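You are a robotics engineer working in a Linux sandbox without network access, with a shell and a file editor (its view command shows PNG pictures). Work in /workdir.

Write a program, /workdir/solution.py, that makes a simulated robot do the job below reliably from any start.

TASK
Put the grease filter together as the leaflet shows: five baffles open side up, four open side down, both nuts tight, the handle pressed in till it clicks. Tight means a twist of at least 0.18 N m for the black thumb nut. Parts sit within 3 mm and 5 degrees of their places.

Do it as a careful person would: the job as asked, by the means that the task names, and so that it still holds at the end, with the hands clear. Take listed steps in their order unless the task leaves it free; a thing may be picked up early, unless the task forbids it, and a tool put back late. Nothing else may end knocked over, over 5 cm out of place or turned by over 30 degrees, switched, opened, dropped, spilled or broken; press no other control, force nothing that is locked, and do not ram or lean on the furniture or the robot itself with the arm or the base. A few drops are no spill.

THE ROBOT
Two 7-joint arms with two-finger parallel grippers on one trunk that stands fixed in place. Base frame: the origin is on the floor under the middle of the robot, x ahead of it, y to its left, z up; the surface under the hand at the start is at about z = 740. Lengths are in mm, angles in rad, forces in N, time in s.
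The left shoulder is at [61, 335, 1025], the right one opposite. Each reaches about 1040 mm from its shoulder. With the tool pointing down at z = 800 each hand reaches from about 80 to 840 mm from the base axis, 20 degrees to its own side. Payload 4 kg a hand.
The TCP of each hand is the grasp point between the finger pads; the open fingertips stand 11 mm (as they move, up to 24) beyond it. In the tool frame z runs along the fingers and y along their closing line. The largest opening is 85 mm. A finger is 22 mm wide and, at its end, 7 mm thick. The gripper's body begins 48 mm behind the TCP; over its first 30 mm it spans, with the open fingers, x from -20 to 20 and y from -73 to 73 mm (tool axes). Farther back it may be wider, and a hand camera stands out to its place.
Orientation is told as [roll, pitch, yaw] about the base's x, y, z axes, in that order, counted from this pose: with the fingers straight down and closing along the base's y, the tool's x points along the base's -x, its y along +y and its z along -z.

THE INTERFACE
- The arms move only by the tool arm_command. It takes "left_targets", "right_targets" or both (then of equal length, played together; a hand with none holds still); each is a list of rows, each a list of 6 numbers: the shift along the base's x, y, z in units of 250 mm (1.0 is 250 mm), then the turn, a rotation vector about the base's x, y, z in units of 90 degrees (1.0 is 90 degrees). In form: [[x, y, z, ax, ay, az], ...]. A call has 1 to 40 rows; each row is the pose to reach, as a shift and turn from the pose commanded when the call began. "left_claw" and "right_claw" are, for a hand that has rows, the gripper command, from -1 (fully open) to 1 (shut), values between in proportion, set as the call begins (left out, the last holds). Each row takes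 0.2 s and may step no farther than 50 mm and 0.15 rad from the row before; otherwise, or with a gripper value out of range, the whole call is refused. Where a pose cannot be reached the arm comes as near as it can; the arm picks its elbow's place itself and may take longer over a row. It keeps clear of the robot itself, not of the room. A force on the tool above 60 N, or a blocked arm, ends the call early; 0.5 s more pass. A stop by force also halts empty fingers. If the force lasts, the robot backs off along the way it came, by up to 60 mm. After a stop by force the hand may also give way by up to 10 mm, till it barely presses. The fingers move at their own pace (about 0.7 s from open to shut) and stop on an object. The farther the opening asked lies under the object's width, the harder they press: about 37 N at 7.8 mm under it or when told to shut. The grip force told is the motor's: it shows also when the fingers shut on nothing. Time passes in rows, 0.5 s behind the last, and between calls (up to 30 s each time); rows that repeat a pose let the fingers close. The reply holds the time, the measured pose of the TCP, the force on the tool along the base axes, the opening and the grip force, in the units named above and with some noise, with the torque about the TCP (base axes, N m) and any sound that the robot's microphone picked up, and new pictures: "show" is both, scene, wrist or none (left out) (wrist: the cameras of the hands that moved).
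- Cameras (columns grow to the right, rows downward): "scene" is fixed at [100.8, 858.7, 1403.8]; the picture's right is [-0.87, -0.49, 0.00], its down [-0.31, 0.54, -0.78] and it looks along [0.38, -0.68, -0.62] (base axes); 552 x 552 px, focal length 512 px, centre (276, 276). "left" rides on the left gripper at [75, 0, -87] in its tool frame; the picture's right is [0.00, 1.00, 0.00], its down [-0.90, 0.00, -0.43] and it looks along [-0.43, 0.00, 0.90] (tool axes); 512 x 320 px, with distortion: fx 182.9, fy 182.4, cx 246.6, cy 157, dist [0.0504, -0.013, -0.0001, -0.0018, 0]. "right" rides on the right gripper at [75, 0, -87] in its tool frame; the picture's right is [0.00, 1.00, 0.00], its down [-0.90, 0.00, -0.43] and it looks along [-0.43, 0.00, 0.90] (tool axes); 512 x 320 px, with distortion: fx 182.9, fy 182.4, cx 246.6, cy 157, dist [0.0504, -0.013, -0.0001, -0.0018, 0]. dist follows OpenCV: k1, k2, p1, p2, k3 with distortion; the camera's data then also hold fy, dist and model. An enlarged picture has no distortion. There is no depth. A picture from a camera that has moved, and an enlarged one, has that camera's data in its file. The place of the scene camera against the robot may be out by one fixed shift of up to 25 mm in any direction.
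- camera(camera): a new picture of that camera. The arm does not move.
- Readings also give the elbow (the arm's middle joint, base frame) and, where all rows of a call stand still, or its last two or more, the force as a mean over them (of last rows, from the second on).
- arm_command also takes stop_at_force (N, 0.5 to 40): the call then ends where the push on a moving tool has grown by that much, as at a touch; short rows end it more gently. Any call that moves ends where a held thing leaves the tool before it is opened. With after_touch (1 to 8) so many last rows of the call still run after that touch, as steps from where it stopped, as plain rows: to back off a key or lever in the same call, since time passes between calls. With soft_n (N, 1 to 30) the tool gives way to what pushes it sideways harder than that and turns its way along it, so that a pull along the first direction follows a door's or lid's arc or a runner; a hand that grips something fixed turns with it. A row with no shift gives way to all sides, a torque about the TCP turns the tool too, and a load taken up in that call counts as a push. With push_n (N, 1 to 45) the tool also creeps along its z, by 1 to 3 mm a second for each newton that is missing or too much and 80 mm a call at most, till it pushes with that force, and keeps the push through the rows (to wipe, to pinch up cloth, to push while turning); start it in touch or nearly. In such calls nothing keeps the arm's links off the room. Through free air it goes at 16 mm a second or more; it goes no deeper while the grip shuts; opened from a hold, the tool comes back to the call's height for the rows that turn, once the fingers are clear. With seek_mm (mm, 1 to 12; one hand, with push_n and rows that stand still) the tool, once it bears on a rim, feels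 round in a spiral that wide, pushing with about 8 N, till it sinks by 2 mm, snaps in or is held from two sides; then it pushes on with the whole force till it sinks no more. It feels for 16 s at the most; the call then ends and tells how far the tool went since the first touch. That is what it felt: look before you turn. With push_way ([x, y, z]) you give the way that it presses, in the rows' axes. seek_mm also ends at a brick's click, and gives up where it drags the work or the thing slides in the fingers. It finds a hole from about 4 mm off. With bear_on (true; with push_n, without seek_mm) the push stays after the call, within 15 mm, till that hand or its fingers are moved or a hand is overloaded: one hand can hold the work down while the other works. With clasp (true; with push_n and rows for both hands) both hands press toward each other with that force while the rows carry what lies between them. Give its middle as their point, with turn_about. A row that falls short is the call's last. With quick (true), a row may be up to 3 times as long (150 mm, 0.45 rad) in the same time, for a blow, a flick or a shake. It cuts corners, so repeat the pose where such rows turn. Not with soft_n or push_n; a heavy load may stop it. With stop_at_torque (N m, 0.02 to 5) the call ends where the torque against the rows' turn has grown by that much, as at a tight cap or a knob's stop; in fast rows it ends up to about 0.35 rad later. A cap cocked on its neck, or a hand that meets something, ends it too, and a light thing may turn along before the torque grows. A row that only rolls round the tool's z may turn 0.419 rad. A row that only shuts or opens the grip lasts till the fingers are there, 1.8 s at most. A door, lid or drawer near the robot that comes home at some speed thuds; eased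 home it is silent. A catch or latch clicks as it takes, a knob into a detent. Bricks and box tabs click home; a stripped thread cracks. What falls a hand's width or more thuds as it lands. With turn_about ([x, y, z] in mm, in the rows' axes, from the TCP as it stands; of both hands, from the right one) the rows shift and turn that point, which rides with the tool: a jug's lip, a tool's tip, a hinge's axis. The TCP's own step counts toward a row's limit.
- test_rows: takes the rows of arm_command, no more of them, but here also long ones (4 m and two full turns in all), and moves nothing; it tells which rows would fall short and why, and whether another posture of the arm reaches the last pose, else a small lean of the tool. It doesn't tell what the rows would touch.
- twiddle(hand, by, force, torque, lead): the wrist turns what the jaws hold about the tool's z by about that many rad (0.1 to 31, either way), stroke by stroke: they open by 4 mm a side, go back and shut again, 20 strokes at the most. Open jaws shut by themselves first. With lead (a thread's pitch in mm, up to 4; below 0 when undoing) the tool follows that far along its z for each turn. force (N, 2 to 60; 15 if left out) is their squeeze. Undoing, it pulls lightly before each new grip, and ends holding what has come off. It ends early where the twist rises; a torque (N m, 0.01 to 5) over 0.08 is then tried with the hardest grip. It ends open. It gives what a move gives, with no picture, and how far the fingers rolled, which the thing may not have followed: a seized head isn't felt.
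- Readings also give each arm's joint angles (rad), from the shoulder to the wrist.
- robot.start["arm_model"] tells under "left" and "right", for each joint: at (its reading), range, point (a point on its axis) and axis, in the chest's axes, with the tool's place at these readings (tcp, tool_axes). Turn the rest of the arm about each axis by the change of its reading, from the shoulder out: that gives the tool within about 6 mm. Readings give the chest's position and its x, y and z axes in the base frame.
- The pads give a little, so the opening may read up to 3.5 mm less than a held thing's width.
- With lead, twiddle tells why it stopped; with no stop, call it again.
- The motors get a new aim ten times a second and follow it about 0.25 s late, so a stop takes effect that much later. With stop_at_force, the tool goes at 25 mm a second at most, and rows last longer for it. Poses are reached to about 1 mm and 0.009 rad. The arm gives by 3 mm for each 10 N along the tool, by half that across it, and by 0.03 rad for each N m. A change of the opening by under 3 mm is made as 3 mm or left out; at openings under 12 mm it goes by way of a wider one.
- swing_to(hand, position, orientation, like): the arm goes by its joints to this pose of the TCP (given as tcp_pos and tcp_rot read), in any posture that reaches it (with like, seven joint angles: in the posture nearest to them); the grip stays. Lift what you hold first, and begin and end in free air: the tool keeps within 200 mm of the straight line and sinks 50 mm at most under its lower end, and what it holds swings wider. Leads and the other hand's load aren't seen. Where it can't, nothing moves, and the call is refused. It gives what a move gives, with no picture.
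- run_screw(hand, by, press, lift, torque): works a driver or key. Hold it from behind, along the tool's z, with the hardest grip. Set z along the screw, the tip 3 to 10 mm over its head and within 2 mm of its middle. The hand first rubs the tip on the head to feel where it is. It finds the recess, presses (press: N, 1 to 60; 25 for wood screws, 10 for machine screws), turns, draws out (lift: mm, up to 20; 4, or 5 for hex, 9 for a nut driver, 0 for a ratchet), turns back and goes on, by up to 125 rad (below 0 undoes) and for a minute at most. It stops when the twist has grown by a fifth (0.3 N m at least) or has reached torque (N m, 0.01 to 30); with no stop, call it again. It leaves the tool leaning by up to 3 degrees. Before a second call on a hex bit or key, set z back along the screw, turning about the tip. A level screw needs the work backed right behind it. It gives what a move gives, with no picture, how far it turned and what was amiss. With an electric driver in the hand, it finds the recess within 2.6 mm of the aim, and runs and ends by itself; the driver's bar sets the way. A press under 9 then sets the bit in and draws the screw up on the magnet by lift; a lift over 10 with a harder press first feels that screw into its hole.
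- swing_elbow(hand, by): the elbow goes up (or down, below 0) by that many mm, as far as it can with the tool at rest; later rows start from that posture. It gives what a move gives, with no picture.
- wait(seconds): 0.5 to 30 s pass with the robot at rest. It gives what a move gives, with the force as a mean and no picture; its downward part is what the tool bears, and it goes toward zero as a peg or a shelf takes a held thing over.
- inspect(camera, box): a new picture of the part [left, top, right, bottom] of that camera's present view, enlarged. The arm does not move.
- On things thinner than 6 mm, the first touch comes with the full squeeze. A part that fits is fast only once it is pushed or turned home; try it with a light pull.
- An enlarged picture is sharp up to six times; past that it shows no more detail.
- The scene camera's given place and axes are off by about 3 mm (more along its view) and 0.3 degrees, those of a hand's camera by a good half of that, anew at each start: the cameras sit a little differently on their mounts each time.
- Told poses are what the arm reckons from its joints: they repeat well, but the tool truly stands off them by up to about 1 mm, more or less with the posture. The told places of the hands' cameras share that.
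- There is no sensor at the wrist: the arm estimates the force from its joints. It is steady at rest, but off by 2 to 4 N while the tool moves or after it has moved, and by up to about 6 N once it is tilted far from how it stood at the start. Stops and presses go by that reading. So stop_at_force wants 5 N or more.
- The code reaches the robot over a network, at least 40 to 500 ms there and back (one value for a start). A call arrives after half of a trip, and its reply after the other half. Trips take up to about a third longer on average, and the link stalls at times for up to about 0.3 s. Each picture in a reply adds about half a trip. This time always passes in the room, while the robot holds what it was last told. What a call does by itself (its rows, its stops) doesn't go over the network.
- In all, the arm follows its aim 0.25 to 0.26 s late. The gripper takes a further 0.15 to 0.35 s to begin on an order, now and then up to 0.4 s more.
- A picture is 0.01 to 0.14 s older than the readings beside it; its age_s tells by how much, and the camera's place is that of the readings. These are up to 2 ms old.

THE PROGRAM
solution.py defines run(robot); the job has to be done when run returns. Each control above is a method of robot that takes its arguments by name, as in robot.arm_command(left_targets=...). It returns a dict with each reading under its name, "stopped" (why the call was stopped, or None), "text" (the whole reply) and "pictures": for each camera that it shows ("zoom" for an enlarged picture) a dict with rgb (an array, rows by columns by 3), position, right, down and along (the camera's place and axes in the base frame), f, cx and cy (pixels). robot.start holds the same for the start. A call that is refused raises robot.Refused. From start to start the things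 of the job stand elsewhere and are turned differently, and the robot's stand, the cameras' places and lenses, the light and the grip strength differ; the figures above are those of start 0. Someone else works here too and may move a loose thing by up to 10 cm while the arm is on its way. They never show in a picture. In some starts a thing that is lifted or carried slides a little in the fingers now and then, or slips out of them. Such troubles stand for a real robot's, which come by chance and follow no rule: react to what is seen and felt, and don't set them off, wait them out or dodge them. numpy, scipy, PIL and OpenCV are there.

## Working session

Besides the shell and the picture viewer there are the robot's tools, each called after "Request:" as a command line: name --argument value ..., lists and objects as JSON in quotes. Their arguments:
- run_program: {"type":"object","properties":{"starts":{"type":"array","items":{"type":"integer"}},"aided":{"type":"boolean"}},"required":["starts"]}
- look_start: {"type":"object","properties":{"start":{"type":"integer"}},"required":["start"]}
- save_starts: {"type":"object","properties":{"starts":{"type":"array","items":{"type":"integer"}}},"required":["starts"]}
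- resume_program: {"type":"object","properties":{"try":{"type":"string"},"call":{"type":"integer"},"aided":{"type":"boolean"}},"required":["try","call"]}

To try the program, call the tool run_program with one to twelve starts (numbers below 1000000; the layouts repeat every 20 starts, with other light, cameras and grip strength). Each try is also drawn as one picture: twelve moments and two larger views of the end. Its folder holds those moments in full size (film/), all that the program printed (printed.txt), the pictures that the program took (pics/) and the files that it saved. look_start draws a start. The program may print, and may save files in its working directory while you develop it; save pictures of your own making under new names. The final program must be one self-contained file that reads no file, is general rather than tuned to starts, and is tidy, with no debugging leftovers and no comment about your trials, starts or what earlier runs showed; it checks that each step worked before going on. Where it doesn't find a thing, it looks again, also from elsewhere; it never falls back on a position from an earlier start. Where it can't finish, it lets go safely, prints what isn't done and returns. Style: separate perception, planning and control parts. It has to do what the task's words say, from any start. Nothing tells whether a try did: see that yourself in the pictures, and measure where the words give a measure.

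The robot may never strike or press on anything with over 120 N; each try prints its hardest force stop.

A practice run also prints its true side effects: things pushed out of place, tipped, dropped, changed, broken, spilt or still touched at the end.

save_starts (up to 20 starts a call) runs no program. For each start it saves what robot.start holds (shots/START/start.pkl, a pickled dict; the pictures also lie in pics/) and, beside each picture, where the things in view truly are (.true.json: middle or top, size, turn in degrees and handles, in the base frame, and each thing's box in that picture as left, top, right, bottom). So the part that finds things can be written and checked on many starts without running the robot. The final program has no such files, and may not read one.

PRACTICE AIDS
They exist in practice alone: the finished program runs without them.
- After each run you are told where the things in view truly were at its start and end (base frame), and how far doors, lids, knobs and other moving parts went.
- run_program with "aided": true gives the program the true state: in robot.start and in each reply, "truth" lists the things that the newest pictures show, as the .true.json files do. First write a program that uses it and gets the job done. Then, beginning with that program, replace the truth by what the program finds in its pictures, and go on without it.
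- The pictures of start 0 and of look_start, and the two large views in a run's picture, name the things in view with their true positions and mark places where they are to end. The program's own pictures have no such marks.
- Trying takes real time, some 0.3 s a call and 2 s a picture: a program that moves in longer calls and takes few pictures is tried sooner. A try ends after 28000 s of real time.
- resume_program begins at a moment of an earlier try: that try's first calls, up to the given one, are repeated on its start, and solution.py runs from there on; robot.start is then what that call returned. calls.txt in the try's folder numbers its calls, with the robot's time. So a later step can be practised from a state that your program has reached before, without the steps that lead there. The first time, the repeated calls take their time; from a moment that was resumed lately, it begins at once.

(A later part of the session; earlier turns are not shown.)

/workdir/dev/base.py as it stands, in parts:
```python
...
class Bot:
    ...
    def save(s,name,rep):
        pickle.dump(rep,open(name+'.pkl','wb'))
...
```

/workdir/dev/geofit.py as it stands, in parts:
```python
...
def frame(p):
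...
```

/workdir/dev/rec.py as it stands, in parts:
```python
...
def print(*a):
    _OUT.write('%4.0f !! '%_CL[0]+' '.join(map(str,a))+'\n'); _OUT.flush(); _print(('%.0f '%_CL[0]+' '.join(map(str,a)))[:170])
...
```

Request:
run_program --starts '[60,61,62,63,64,65,66,67,68,69,70,71]' --aided false

```text
start 60: the program ran to its end; ended at 1196 s after 542 calls; force stops 0; side effects: none; picture: runs/034_start60/film.png
truly, at the start (base frame, mm): 
truly, at the end (base frame, mm): filter frame middle [487.0, -50.0, 768.0], turned 176.0 degrees; steel baffle middle [588.0, -55.0, 752.0], turned 176.0 degrees; steel baffle middle [388.0, -43.0, 752.0], turned -3.0 degrees; steel baffle middle [438.0, -47.0, 752.0], turned -4.0 degrees; steel baffle middle [538.0, -54.0, 752.0], turned -4.0 degrees; steel baffle middle [487.0, -51.0, 752.0], turned 177.0 degrees; steel baffle middle [512.0, -52.0, 761.0], turned -3.0 degrees; steel baffle middle [412.0, -46.0, 761.0], turned -4.0 degrees; steel baffle middle [563.0, -54.0, 761.0], turned -4.0 degrees; steel baffle middle [461.0, -49.0, 761.0], turned -3.0 degrees; clamp bar middle [487.0, -50.0, 777.0], turned -4.0 degrees; black thumb nut middle [360.0, -42.0, 790.0], turned -51.0 degrees; black thumb nut middle [614.0, -58.0, 790.0], turned -2.0 degrees; black filter handle middle [487.0, -50.0, 794.0], turned 176.0 degrees; rinse aid box middle [594.0, 635.0, 825.0], turned -90.0 degrees; long black divider middle [422.0, -700.0, 768.0], turned -90.0 degrees
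The filter is assembled.

start 61: the program ran to its end; ended at 1223 s after 599 calls; force stops 0; side effects: none; picture: runs/034_start61/film.png
truly, at the start (base frame, mm): 
truly, at the end (base frame, mm): filter frame middle [546.0, -21.0, 768.0], turned -89.0 degrees; steel baffle middle [544.0, 80.0, 752.0], turned -89.0 degrees; steel baffle middle [549.0, -121.0, 752.0], turned -89.0 degrees; steel baffle middle [548.0, -72.0, 752.0], turned -89.0 degrees; steel baffle middle [546.0, -22.0, 752.0], turned -89.0 degrees; steel baffle middle [546.0, 29.0, 752.0], turned 91.0 degrees; steel baffle middle [545.0, 55.0, 761.0], turned -89.0 degrees; steel baffle middle [547.0, -95.0, 761.0], turned -89.0 degrees; steel baffle middle [545.0, 5.0, 761.0], turned -89.0 degrees; steel baffle middle [547.0, -45.0, 761.0], turned -89.0 degrees; clamp bar middle [546.0, -20.0, 777.0], turned 91.0 degrees; black thumb nut middle [544.0, 106.0, 790.0], turned -140.0 degrees; black thumb nut middle [549.0, -148.0, 790.0], turned 80.0 degrees; black filter handle middle [546.0, -20.0, 794.0], turned 91.0 degrees; rinse aid box middle [594.0, 635.0, 825.0], turned -90.0 degrees; long black divider middle [422.0, -700.0, 768.0], turned -90.0 degrees
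Setback with the outer baffles, open side up: the left arm stopped: stopped in row 7 (left hand): the held thing left the tool; the commanded pose is now the measured one
The filter is assembled.

start 62: the program ran to its end; ended at 1270 s after 536 calls; force stops 0; side effects: none; picture: runs/034_start62/film.png
truly, at the start (base frame, mm): 
truly, at the end (base frame, mm): filter frame middle [575.0, 55.0, 768.0], turned -178.0 degrees; steel baffle middle [475.0, 52.0, 752.0], turned 2.0 degrees; steel baffle middle [676.0, 58.0, 752.0], turned 2.0 degrees; steel baffle middle [625.0, 57.0, 752.0], turned -178.0 degrees; steel baffle middle [525.0, 53.0, 752.0], turned -178.0 degrees; steel baffle middle [576.0, 55.0, 752.0], turned 2.0 degrees; steel baffle middle [651.0, 57.0, 761.0], turned -178.0 degrees; steel baffle middle [500.0, 53.0, 761.0], turned -178.0 degrees; steel baffle middle [600.0, 56.0, 761.0], turned -178.0 degrees; steel baffle middle [550.0, 54.0, 761.0], turned -179.0 degrees; clamp bar middle [576.0, 55.0, 777.0], turned 2.0 degrees; black thumb nut middle [702.0, 59.0, 790.0], turned -127.0 degrees; black thumb nut middle [448.0, 51.0, 790.0], turned -63.0 degrees; black filter handle middle [576.0, 55.0, 794.0], turned 2.0 degrees; long black divider middle [472.0, -600.0, 768.0], turned -90.0 degrees; short white divider middle [524.0, -600.0, 768.0], turned 90.0 degrees
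The filter is assembled.

start 63: the program ran to its end; ended at 1343 s after 527 calls; force stops 0; side effects: none; picture: runs/034_start63/film.png
truly, at the start (base frame, mm): filter frame middle [518.0, 69.0, 768.0], turned 170.0 degrees; steel baffle middle [483.0, 251.0, 749.0], turned -100.0 degrees; steel baffle middle [613.0, 326.0, 749.0], turned -87.0 degrees; steel baffle middle [517.0, 393.0, 749.0], turned -89.0 degrees; steel baffle middle [563.0, 451.0, 749.0], turned -91.0 degrees; steel baffle middle [541.0, 603.0, 749.0], turned -77.0 degrees; steel baffle middle [529.0, -106.0, 749.0], turned -90.0 degrees; steel baffle middle [500.0, -193.0, 749.0], turned -90.0 degrees; steel baffle middle [565.0, -250.0, 749.0], turned -87.0 degrees; steel baffle middle [571.0, -356.0, 749.0], turned -82.0 degrees; clamp bar middle [336.0, 493.0, 746.0], turned 107.0 degrees; black thumb nut middle [314.0, -2.0, 747.0], turned 135.0 degrees; black thumb nut middle [296.0, -140.0, 747.0], turned 53.0 degrees; black filter handle middle [367.0, -135.0, 765.0], turned -97.0 degrees; handle block middle [367.0, -135.0, 747.0], turned -97.0 degrees; leaflet middle [811.0, 50.0, 873.0], turned -93.0 degrees
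truly, at the end (base frame, mm): filter frame middle [520.0, 69.0, 768.0], turned 170.0 degrees; steel baffle middle [422.0, 86.0, 752.0], turned -10.0 degrees; steel baffle middle [619.0, 51.0, 752.0], turned -10.0 degrees; steel baffle middle [570.0, 59.0, 752.0], turned -10.0 degrees; steel baffle middle [521.0, 68.0, 752.0], turned -10.0 degrees; steel baffle middle [470.0, 78.0, 752.0], turned -11.0 degrees; steel baffle middle [446.0, 81.0, 761.0], turned -10.0 degrees; steel baffle middle [594.0, 55.0, 761.0], turned 170.0 degrees; steel baffle middle [495.0, 73.0, 761.0], turned -10.0 degrees; steel baffle middle [545.0, 65.0, 761.0], turned -10.0 degrees; clamp bar middle [521.0, 69.0, 777.0], turned 170.0 degrees; black thumb nut middle [645.0, 46.0, 790.0], turned 97.0 degrees; black thumb nut middle [395.0, 92.0, 790.0], turned 25.0 degrees; black filter handle middle [521.0, 69.0, 794.0], turned -10.0 degrees; long black divider middle [422.0, -600.0, 768.0], turned -90.0 degrees; short white divider middle [474.0, -600.0, 768.0], turned 90.0 degrees
The filter is assembled.

start 64: the program ran to its end; ended at 1221 s after 541 calls; force stops 0; side effects: none; picture: runs/034_start64/film.png
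truly, at the start (base frame, mm): filter frame middle [662.0, 115.0, 768.0], turned -3.0 degrees; steel baffle middle [670.0, 272.0, 749.0], turned -93.0 degrees; steel baffle middle [673.0, 338.0, 749.0], turned -91.0 degrees; steel baffle middle [665.0, 392.0, 749.0], turned -90.0 degrees; steel baffle middle [622.0, 452.0, 749.0], turned -89.0 degrees; steel baffle middle [731.0, 555.0, 749.0], turned 119.0 degrees; steel baffle middle [611.0, -73.0, 749.0], turned -97.0 degrees; steel baffle middle [642.0, -159.0, 749.0], turned -89.0 degrees; steel baffle middle [721.0, -239.0, 749.0], turned -76.0 degrees; steel baffle middle [630.0, -332.0, 749.0], turned -79.0 degrees; clamp bar middle [486.0, 365.0, 746.0], turned 91.0 degrees; black thumb nut middle [441.0, 30.0, 747.0], turned -84.0 degrees; black thumb nut middle [427.0, -297.0, 747.0], turned -113.0 degrees; black filter handle middle [435.0, -179.0, 747.0], turned 78.0 degrees; handle block middle [500.0, -250.0, 747.0], turned -90.0 degrees
truly, at the end (base frame, mm): filter frame middle [516.0, 39.0, 768.0], turned -2.0 degrees; steel baffle middle [415.0, 43.0, 752.0], turned 178.0 degrees; steel baffle middle [617.0, 37.0, 752.0], turned 178.0 degrees; steel baffle middle [567.0, 39.0, 752.0], turned 178.0 degrees; steel baffle middle [517.0, 39.0, 752.0], turned -2.0 degrees; steel baffle middle [466.0, 41.0, 752.0], turned 178.0 degrees; steel baffle middle [592.0, 38.0, 761.0], turned 178.0 degrees; steel baffle middle [542.0, 38.0, 761.0], turned 178.0 degrees; steel baffle middle [492.0, 41.0, 761.0], turned -2.0 degrees; steel baffle middle [441.0, 43.0, 761.0], turned 178.0 degrees; clamp bar middle [516.0, 40.0, 777.0], turned 178.0 degrees; black thumb nut middle [389.0, 43.0, 790.0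], turned -109.0 degrees; black thumb nut middle [642.0, 35.0, 790.0], turned 147.0 degrees; black filter handle middle [516.0, 40.0, 794.0], turned 178.0 degrees; green marker middle [485.0, -670.0, 756.0], turned -90.0 degrees; long black divider middle [572.0, -600.0, 768.0], turned -90.0 degrees
The filter is assembled.

start 65: the program ran to its end; ended at 1244 s after 602 calls; force stops 0; side effects: none; picture: runs/034_start65/film.png
truly, at the start (base frame, mm): 
truly, at the end (base frame, mm): filter frame middle [579.0, -91.0, 768.0], turned -5.0 degrees; steel baffle middle [680.0, -99.0, 752.0], turned 175.0 degrees; steel baffle middle [480.0, -83.0, 752.0], turned -5.0 degrees; steel baffle middle [529.0, -87.0, 752.0], turned 176.0 degrees; steel baffle middle [630.0, -95.0, 752.0], turned 175.0 degrees; steel baffle middle [580.0, -91.0, 752.0], turned -5.0 degrees; steel baffle middle [654.0, -97.0, 761.0], turned -5.0 degrees; steel baffle middle [554.0, -89.0, 761.0], turned -5.0 degrees; steel baffle middle [605.0, -93.0, 761.0], turned -5.0 degrees; steel baffle middle [505.0, -86.0, 761.0], turned -5.0 degrees; clamp bar middle [579.0, -91.0, 777.0], turned 175.0 degrees; black thumb nut middle [453.0, -80.0, 790.0], turned 152.0 degrees; black thumb nut middle [706.0, -101.0, 790.0], turned -53.0 degrees; black filter handle middle [579.0, -91.0, 794.0], turned 175.0 degrees; handle block middle [377.0, -407.0, 747.0], turned -110.0 degrees; rinse aid box middle [644.0, 585.0, 825.0], turned -90.0 degrees
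Setback with the inner baffles, open side up: the left arm stopped: stopped in row 3 (left hand): the held thing left the tool; the commanded pose is now the measured one
Setback with the baffles, open side down: the right arm stopped: stopped in row 5 (right hand): the held thing left the tool; the commanded pose is now the measured one
The filter is assembled.

start 66: the program ran to its end; ended at 1111 s after 515 calls; force stops 0; side effects: none; picture: runs/034_start66/film.png
truly, at the start (base frame, mm): 
truly, at the end (base frame, mm): filter frame middle [503.0, 80.0, 768.0], turned 92.0 degrees; steel baffle middle [506.0, -21.0, 752.0], turned -88.0 degrees; steel baffle middle [499.0, 179.0, 752.0], turned -88.0 degrees; steel baffle middle [504.0, 29.0, 752.0], turned -88.0 degrees; steel baffle middle [503.0, 79.0, 752.0], turned -88.0 degrees; steel baffle middle [502.0, 129.0, 752.0], turned 92.0 degrees; steel baffle middle [500.0, 155.0, 761.0], turned -88.0 degrees; steel baffle middle [504.0, 4.0, 761.0], turned -88.0 degrees; steel baffle middle [501.0, 104.0, 761.0], turned -88.0 degrees; steel baffle middle [504.0, 54.0, 761.0], turned -88.0 degrees; clamp bar middle [502.0, 79.0, 777.0], turned -88.0 degrees; black thumb nut middle [499.0, 206.0, 790.0], turned 75.0 degrees; black thumb nut middle [507.0, -47.0, 790.0], turned 34.0 degrees; black filter handle middle [502.0, 79.0, 794.0], turned 92.0 degrees; short white divider middle [424.0, -600.0, 768.0], turned 90.0 degrees; long black divider middle [372.0, -600.0, 768.0], turned -90.0 degrees
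The filter is assembled.

start 67: the program ran to its end; ended at 1207 s after 545 calls; force stops 0; side effects: none; picture: runs/034_start67/film.png
truly, at the start (base frame, mm): 
truly, at the end (base frame, mm): filter frame middle [555.0, 29.0, 768.0], turned -90.0 degrees; steel baffle middle [556.0, -72.0, 752.0], turned -90.0 degrees; steel baffle middle [554.0, 129.0, 752.0], turned -90.0 degrees; steel baffle middle [556.0, -22.0, 752.0], turned -90.0 degrees; steel baffle middle [555.0, 80.0, 752.0], turned 91.0 degrees; steel baffle middle [555.0, 28.0, 752.0], turned 90.0 degrees; steel baffle middle [555.0, 104.0, 761.0], turned -90.0 degrees; steel baffle middle [556.0, -47.0, 761.0], turned -90.0 degrees; steel baffle middle [555.0, 55.0, 761.0], turned -90.0 degrees; steel baffle middle [555.0, 5.0, 761.0], turned -89.0 degrees; clamp bar middle [555.0, 29.0, 777.0], turned 91.0 degrees; black thumb nut middle [554.0, 156.0, 790.0], turned 66.0 degrees; black thumb nut middle [556.0, -98.0, 790.0], turned 44.0 degrees; black filter handle middle [555.0, 29.0, 794.0], turned 91.0 degrees; long black divider middle [472.0, -650.0, 768.0], turned -90.0 degrees; short white divider middle [524.0, -650.0, 768.0], turned 90.0 degrees
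The filter is assembled.

start 68: the program ran to its end; ended at 1261 s after 572 calls; force stops 0; side effects: none; picture: runs/034_start68/film.png
truly, at the start (base frame, mm): filter frame middle [546.0, 77.0, 768.0], turned -84.0 degrees; steel baffle middle [566.0, 270.0, 749.0], turned -86.0 degrees; steel baffle middle [565.0, 330.0, 749.0], turned -90.0 degrees; steel baffle middle [558.0, 389.0, 749.0], turned -93.0 degrees; steel baffle middle [580.0, 454.0, 749.0], turned -89.0 degrees; steel baffle middle [593.0, 613.0, 749.0], turned 72.0 degrees; steel baffle middle [514.0, -110.0, 749.0], turned -89.0 degrees; steel baffle middle [595.0, -163.0, 749.0], turned -90.0 degrees; steel baffle middle [617.0, -245.0, 749.0], turned -89.0 degrees; steel baffle middle [534.0, -361.0, 749.0], turned -90.0 degrees; clamp bar middle [392.0, 389.0, 746.0], turned -78.0 degrees; black thumb nut middle [357.0, 142.0, 747.0], turned -143.0 degrees; black thumb nut middle [351.0, -151.0, 747.0], turned -164.0 degrees; black filter handle middle [362.0, 2.0, 747.0], turned -145.0 degrees; handle block middle [400.0, -250.0, 747.0], turned -90.0 degrees; leaflet middle [814.0, 203.0, 873.0], turned -88.0 degrees
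truly, at the end (base frame, mm): filter frame middle [546.0, 76.0, 768.0], turned -84.0 degrees; steel baffle middle [536.0, 175.0, 752.0], turned -84.0 degrees; steel baffle middle [551.0, 25.0, 752.0], turned -84.0 degrees; steel baffle middle [556.0, -25.0, 752.0], turned -84.0 degrees; steel baffle middle [546.0, 75.0, 752.0], turned -84.0 degrees; steel baffle middle [541.0, 125.0, 752.0], turned 96.0 degrees; steel baffle middle [553.0, 1.0, 761.0], turned -84.0 degrees; steel baffle middle [538.0, 151.0, 761.0], turned -84.0 degrees; steel baffle middle [543.0, 101.0, 761.0], turned -84.0 degrees; steel baffle middle [549.0, 50.0, 761.0], turned -84.0 degrees; clamp bar middle [546.0, 75.0, 777.0], turned -84.0 degrees; black thumb nut middle [533.0, 202.0, 790.0], turned -167.0 degrees; black thumb nut middle [558.0, -51.0, 790.0], turned 172.0 degrees; black filter handle middle [546.0, 75.0, 794.0], turned 96.0 degrees; long black divider middle [472.0, -600.0, 768.0], turned -90.0 degrees; short white divider middle [524.0, -600.0, 768.0], turned 90.0 degrees
Setback with the baffles, open side down: the grip is not as wide as the baffle, open side down
The filter is assembled.

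start 69: the program ran to its end; ended at 1410 s after 581 calls; force stops 0; side effects: none; picture: runs/034_start69/film.png
truly, at the start (base frame, mm): filter frame middle [486.0, 23.0, 768.0], turned -92.0 degrees; steel baffle middle [339.0, 209.0, 749.0], turned -98.0 degrees; steel baffle middle [449.0, 283.0, 749.0], turned -87.0 degrees; steel baffle middle [350.0, 519.0, 749.0], turned -178.0 degrees; steel baffle middle [508.0, 406.0, 749.0], turned 89.0 degrees; steel baffle middle [551.0, 508.0, 749.0], turned -103.0 degrees; steel baffle middle [534.0, -160.0, 749.0], turned -95.0 degrees; steel baffle middle [468.0, -246.0, 749.0], turned -92.0 degrees; steel baffle middle [461.0, -310.0, 749.0], turned -90.0 degrees; steel baffle middle [465.0, -369.0, 749.0], turned -90.0 degrees; clamp bar middle [236.0, 396.0, 746.0], turned -88.0 degrees; black thumb nut middle [479.0, 202.0, 747.0], turned 117.0 degrees; black thumb nut middle [288.0, 68.0, 747.0], turned -109.0 degrees; black filter handle middle [432.0, -443.0, 747.0], turned 172.0 degrees; leaflet middle [714.0, 147.0, 873.0], turned -90.0 degrees; handle block middle [300.0, -300.0, 747.0], turned -90.0 degrees
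truly, at the end (base frame, mm): filter frame middle [485.0, 22.0, 768.0], turned -92.0 degrees; steel baffle middle [480.0, -79.0, 752.0], turned -92.0 degrees; steel baffle middle [488.0, 121.0, 752.0], turned -92.0 degrees; steel baffle middle [487.0, 71.0, 752.0], turned -92.0 degrees; steel baffle middle [483.0, -27.0, 752.0], turned 88.0 degrees; steel baffle middle [484.0, 21.0, 752.0], turned -92.0 degrees; steel baffle middle [488.0, 98.0, 761.0], turned -92.0 degrees; steel baffle middle [481.0, -53.0, 761.0], turned -92.0 degrees; steel baffle middle [485.0, 48.0, 761.0], turned -92.0 degrees; steel baffle middle [484.0, -2.0, 761.0], turned -93.0 degrees; clamp bar middle [484.0, 23.0, 777.0], turned -92.0 degrees; black thumb nut middle [490.0, 149.0, 790.0], turned 86.0 degrees; black thumb nut middle [479.0, -105.0, 790.0], turned -134.0 degrees; black filter handle middle [484.0, 23.0, 794.0], turned 88.0 degrees; rinse aid box middle [544.0, 685.0, 825.0], turned -90.0 degrees; short white divider middle [424.0, -650.0, 768.0], turned 90.0 degrees
Setback with the inner baffles, open side up: the fingers met something on their way to the baffle, open side up
The filter is assembled.

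start 70: the program ran to its end; ended at 1116 s after 510 calls; force stops 0; side effects: none; picture: runs/034_start70/film.png
truly, at the start (base frame, mm): filter frame middle [663.0, 54.0, 768.0], turned -90.0 degrees; steel baffle middle [764.0, 226.0, 749.0], turned -90.0 degrees; steel baffle middle [727.0, 299.0, 749.0], turned -83.0 degrees; steel baffle middle [669.0, 393.0, 749.0], turned -85.0 degrees; steel baffle middle [666.0, 461.0, 749.0], turned -94.0 degrees; steel baffle middle [605.0, 638.0, 749.0], turned -169.0 degrees; steel baffle middle [655.0, -129.0, 749.0], turned -89.0 degrees; steel baffle middle [665.0, -183.0, 749.0], turned -90.0 degrees; steel baffle middle [664.0, -245.0, 749.0], turned -96.0 degrees; steel baffle middle [617.0, -354.0, 749.0], turned -93.0 degrees; clamp bar middle [483.0, 449.0, 746.0], turned -111.0 degrees; black thumb nut middle [513.0, 141.0, 747.0], turned -35.0 degrees; black thumb nut middle [452.0, -316.0, 747.0], turned 93.0 degrees; black filter handle middle [429.0, -239.0, 747.0], turned 83.0 degrees; handle block middle [500.0, -250.0, 747.0], turned -90.0 degrees
truly, at the end (base frame, mm): filter frame middle [662.0, 53.0, 768.0], turned -90.0 degrees; steel baffle middle [663.0, -47.0, 752.0], turned -90.0 degrees; steel baffle middle [663.0, 3.0, 752.0], turned -90.0 degrees; steel baffle middle [660.0, 154.0, 752.0], turned -90.0 degrees; steel baffle middle [662.0, 53.0, 752.0], turned -90.0 degrees; steel baffle middle [662.0, 103.0, 752.0], turned -90.0 degrees; steel baffle middle [663.0, 29.0, 761.0], turned -90.0 degrees; steel baffle middle [661.0, 79.0, 761.0], turned -90.0 degrees; steel baffle middle [660.0, 129.0, 761.0], turned -90.0 degrees; steel baffle middle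 [661.0, -21.0, 761.0], turned 90.0 degrees; clamp bar middle [662.0, 54.0, 777.0], turned -89.0 degrees; black thumb nut middle [661.0, 180.0, 790.0], turned -101.0 degrees; black thumb nut middle [663.0, -74.0, 790.0], turned 80.0 degrees; black filter handle middle [662.0, 54.0, 794.0], turned 91.0 degrees; green marker middle [485.0, -670.0, 756.0], turned -90.0 degrees; long black divider middle [572.0, -600.0, 768.0], turned -90.0 degrees
The filter is assembled.

start 71: the program ran to its end; ended at 1131 s after 526 calls; force stops 0; side effects: none; picture: runs/034_start71/film.png
truly, at the start (base frame, mm): 
truly, at the end (base frame, mm): filter frame middle [524.0, -80.0, 768.0], turned 80.0 degrees; steel baffle middle [507.0, -178.0, 752.0], turned -100.0 degrees; steel baffle middle [541.0, 18.0, 752.0], turned -100.0 degrees; steel baffle middle [515.0, -130.0, 752.0], turned -100.0 degrees; steel baffle middle [525.0, -81.0, 752.0], turned -100.0 degrees; steel baffle middle [533.0, -31.0, 752.0], turned -100.0 degrees; steel baffle middle [528.0, -55.0, 761.0], turned -100.0 degrees; steel baffle middle [537.0, -5.0, 761.0], turned -100.0 degrees; steel baffle middle [511.0, -153.0, 761.0], turned -100.0 degrees; steel baffle middle [520.0, -105.0, 761.0], turned -100.0 degrees; clamp bar middle [525.0, -80.0, 777.0], turned -100.0 degrees; black thumb nut middle [502.0, -205.0, 790.0], turned -134.0 degrees; black thumb nut middle [546.0, 45.0, 790.0], turned -61.0 degrees; black filter handle middle [525.0, -80.0, 794.0], turned 80.0 degrees; rinse aid box middle [595.0, 585.0, 825.0], turned -90.0 degrees; handle block middle [350.0, -400.0, 747.0], turned -90.0 degrees
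The filter is assembled.
```

View /workdir/runs/034_start65/film.png

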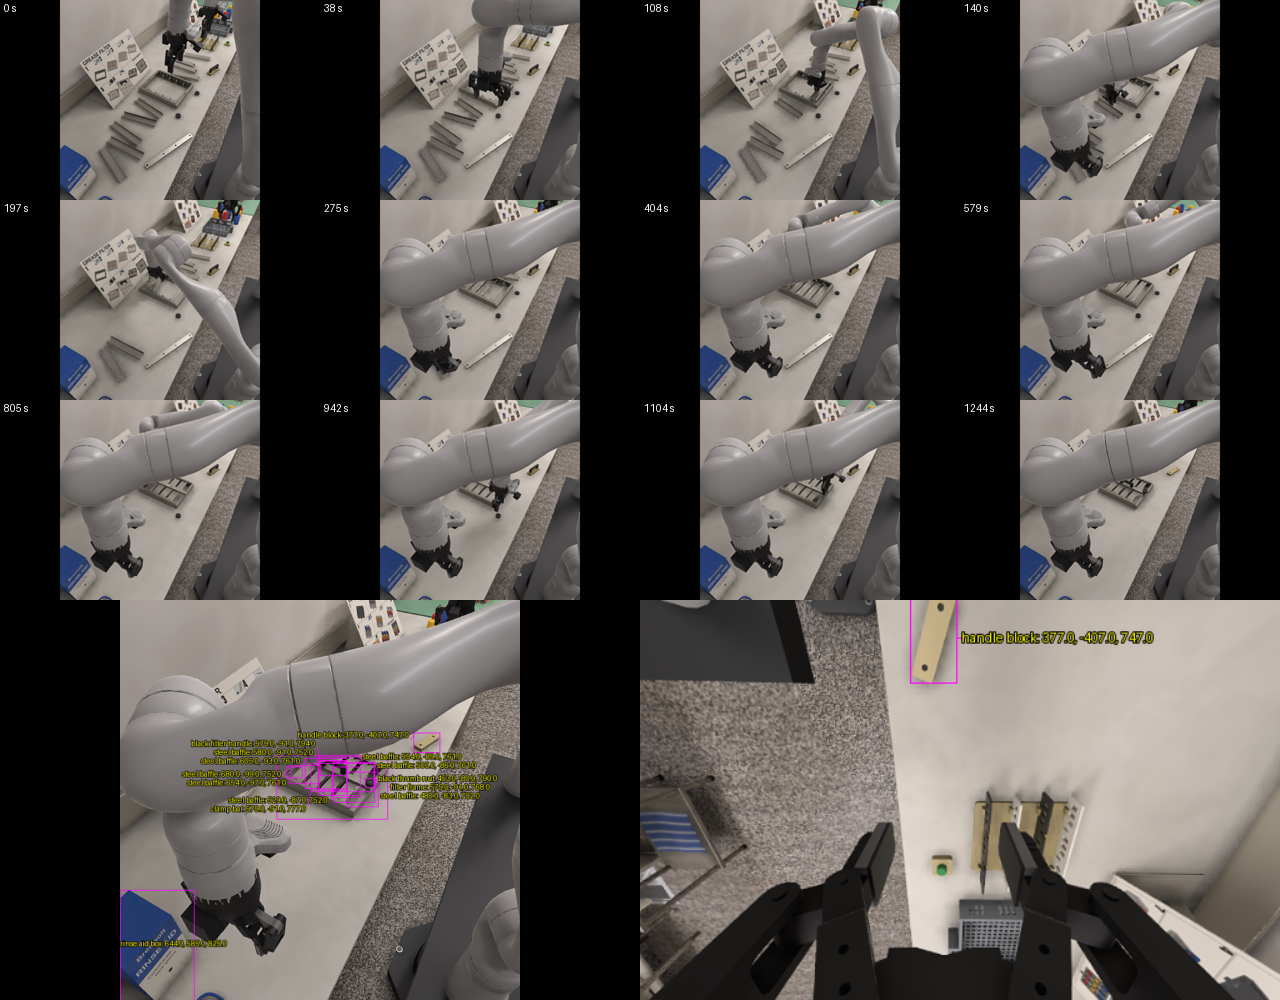

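```bash
cd /workdir && cp solution.py dev/solution_034.py && ls runs/034_start65 runs/034_start65/film && for s in 60 61 62 63 64 65 66 67 68 69 70 71; do echo "== $s"; cat runs/034_start$s/printed.txt | cut -c1-160; done; sed -n 1,6p runs/034_start65/calls.txt | cut -c1-250; grep -c twiddle runs/034_start*/calls.txt
```

```text
runs/034_start65:
calls.txt
film
film.png
pics
printed.txt
solution.py

runs/034_start65/film:
00_0s.png
01_38s.png
02_108s.png
03_140s.png
04_197s.png
05_275s.png
06_404s.png
07_579s.png
08_805s.png
09_942s.png
10_1104s.png
11_1244s.png
== 60
The filter is assembled.
== 61
Setback with the outer baffles, open side up: the left arm stopped: stopped in row 7 (left hand): the held thing left the tool; the commanded pose is now the me
The filter is assembled.
== 62
The filter is assembled.
== 63
The filter is assembled.
== 64
The filter is assembled.
== 65
Setback with the inner baffles, open side up: the left arm stopped: stopped in row 3 (left hand): the held thing left the tool; the commanded pose is now the me
Setback with the baffles, open side down: the right arm stopped: stopped in row 5 (right hand): the held thing left the tool; the commanded pose is now the meas
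The filter is assembled.
== 66
The filter is assembled.
== 67
The filter is assembled.
== 68
Setback with the baffles, open side down: the grip is not as wide as the baffle, open side down
The filter is assembled.
== 69
Setback with the inner baffles, open side up: the fingers met something on their way to the baffle, open side up
The filter is assembled.
== 70
The filter is assembled.
== 71
The filter is assembled.
1 1.0 s arm_command
2 6.2 s swing_to
3 7.0 s arm_command
4 9.7 s swing_to
5 11.1 s arm_command
6 12.6 s arm_command
runs/034_start60/calls.txt:44
runs/034_start61/calls.txt:43
runs/034_start62/calls.txt:44
runs/034_start63/calls.txt:44
runs/034_start64/calls.txt:45
runs/034_start65/calls.txt:43
runs/034_start66/calls.txt:44
runs/034_start67/calls.txt:44
runs/034_start68/calls.txt:44
runs/034_start69/calls.txt:44
runs/034_start70/calls.txt:44
runs/034_start71/calls.txt:44
```

```bash
cd /workdir && cat > dev/measure034.py <<'E'
import numpy as np
# frame(x,y,deg); 5 up; 4 down; bar; 2 nuts; handle  (true end poses as reported)
D={60:"487,-50,176;588,-55,176;388,-43,-3;438,-47,-4;538,-54,-4;487,-51,177;512,-52,-3;412,-46,-4;563,-54,-4;461,-49,-3;487,-50,-4;360,-42,0;614,-58,0;487,-50,176",
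61:"546,-21,-89;544,80,-89;549,-121,-89;548,-72,-89;546,-22,-89;546,29,91;545,55,-89;547,-95,-89;545,5,-89;547,-45,-89;546,-20,91;544,106,0;549,-148,0;546,-20,91",
62:"575,55,-178;475,52,2;676,58,2;625,57,-178;525,53,-178;576,55,2;651,57,-178;500,53,-178;600,56,-178;550,54,-179;576,55,2;702,59,0;448,51,0;576,55,2",
63:"520,69,170;422,86,-10;619,51,-10;570,59,-10;521,68,-10;470,78,-11;446,81,-10;594,55,170;495,73,-10;545,65,-10;521,69,170;645,46,0;395,92,0;521,69,-10",
64:"516,39,-2;415,43,178;617,37,178;567,39,178;517,39,-2;466,41,178;592,38,178;542,38,178;492,41,-2;441,43,178;516,40,178;389,43,0;642,35,0;516,40,178",
65:"579,-91,-5;680,-99,175;480,-83,-5;529,-87,176;630,-95,175;580,-91,-5;654,-97,-5;554,-89,-5;605,-93,-5;505,-86,-5;579,-91,175;453,-80,0;706,-101,0;579,-91,175",
66:"503,80,92;506,-21,-88;499,179,-88;504,29,-88;503,79,-88;502,129,92;500,155,-88;504,4,-88;501,104,-88;504,54,-88;502,79,-88;499,206,0;507,-47,0;502,79,92",
67:"555,29,-90;556,-72,-90;554,129,-90;556,-22,-90;555,80,91;555,28,90;555,104,-90;556,-47,-90;555,55,-90;555,5,-89;555,29,91;554,156,0;556,-98,0;555,29,91",
68:"546,76,-84;536,175,-84;551,25,-84;556,-25,-84;546,75,-84;541,125,96;553,1,-84;538,151,-84;543,101,-84;549,50,-84;546,75,-84;533,202,0;558,-51,0;546,75,96",
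69:"485,22,-92;480,-79,-92;488,121,-92;487,71,-92;483,-27,88;484,21,-92;488,98,-92;481,-53,-92;485,48,-92;484,-2,-93;484,23,-92;490,149,0;479,-105,0;484,23,88",
70:"662,53,-90;663,-47,-90;663,3,-90;660,154,-90;662,53,-90;662,103,-90;663,29,-90;661,79,-90;(660,129,-90;661,-21,90;662,54,-89;661,180,0;663,-74,0;662,54,91".replace("(",""),
71:"524,-80,80;507,-178,-100;541,18,-100;515,-130,-100;525,-81,-100;533,-31,-100;528,-55,-100;537,-5,-100;511,-153,-100;520,-105,-100;525,-80,-100;502,-205,0;546,45,0;525,-80,80"}
for s,t in D.items():
    a=np.array([[float(v) for v in p.split(',')] for p in t.split(';')]); f=a[0]; p=a[1:]
    d=p[10,:2]-p[11,:2]; th=np.arctan2(d[1],d[0]); R=np.array([[np.cos(th),np.sin(th)],[-np.sin(th),np.cos(th)]])
    q=(p[:,:2]-f[:2])@R.T
    want=np.r_[np.array([-100,-50,0,50,100])[np.argsort(np.argsort(q[:5,0]))],np.array([-75,-25,25,75])[np.argsort(np.argsort(q[5:9,0]))],0,127,-127,0]
    e=np.hypot(q[:,0]-want,q[:,1]); ang=np.abs((p[[*range(10),12],2]-f[2]+90)%180-90)
    print(s,'worst off %.1f mm, %.0f deg'%(e.max(),ang.max()))
E
python3 dev/measure034.py; python3 - <<'E'
from PIL import Image
import glob
ims=[]
for s in (61,64,65,68,69,70):
    f=sorted(glob.glob('/workdir/runs/034_start%d/pics/*.png'%s))[-1]; im=Image.open(f).convert('RGB'); ims.append(im.resize((512,320)))
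    print(f)
M=Image.new('RGB',(1536,640))
for i,im in enumerate(ims): M.paste(im,(512*(i%3),320*(i//3)))
M.save('/workdir/v/end034.png')
E
```

```text
60 worst off 1.8 mm, 1 deg
61 worst off 1.4 mm, 0 deg
62 worst off 1.1 mm, 1 deg
63 worst off 1.6 mm, 1 deg
64 worst off 1.9 mm, 0 deg
65 worst off 1.4 mm, 1 deg
66 worst off 1.7 mm, 0 deg
67 worst off 1.2 mm, 1 deg
68 worst off 1.5 mm, 0 deg
69 worst off 1.6 mm, 1 deg
70 worst off 1.9 mm, 1 deg
71 worst off 1.4 mm, 0 deg
/workdir/runs/034_start61/pics/650_zoom.png
/workdir/runs/034_start64/pics/597_zoom.png
/workdir/runs/034_start65/pics/655_zoom.png
/workdir/runs/034_start68/pics/627_zoom.png
/workdir/runs/034_start69/pics/638_zoom.png
/workdir/runs/034_start70/pics/562_zoom.png
```

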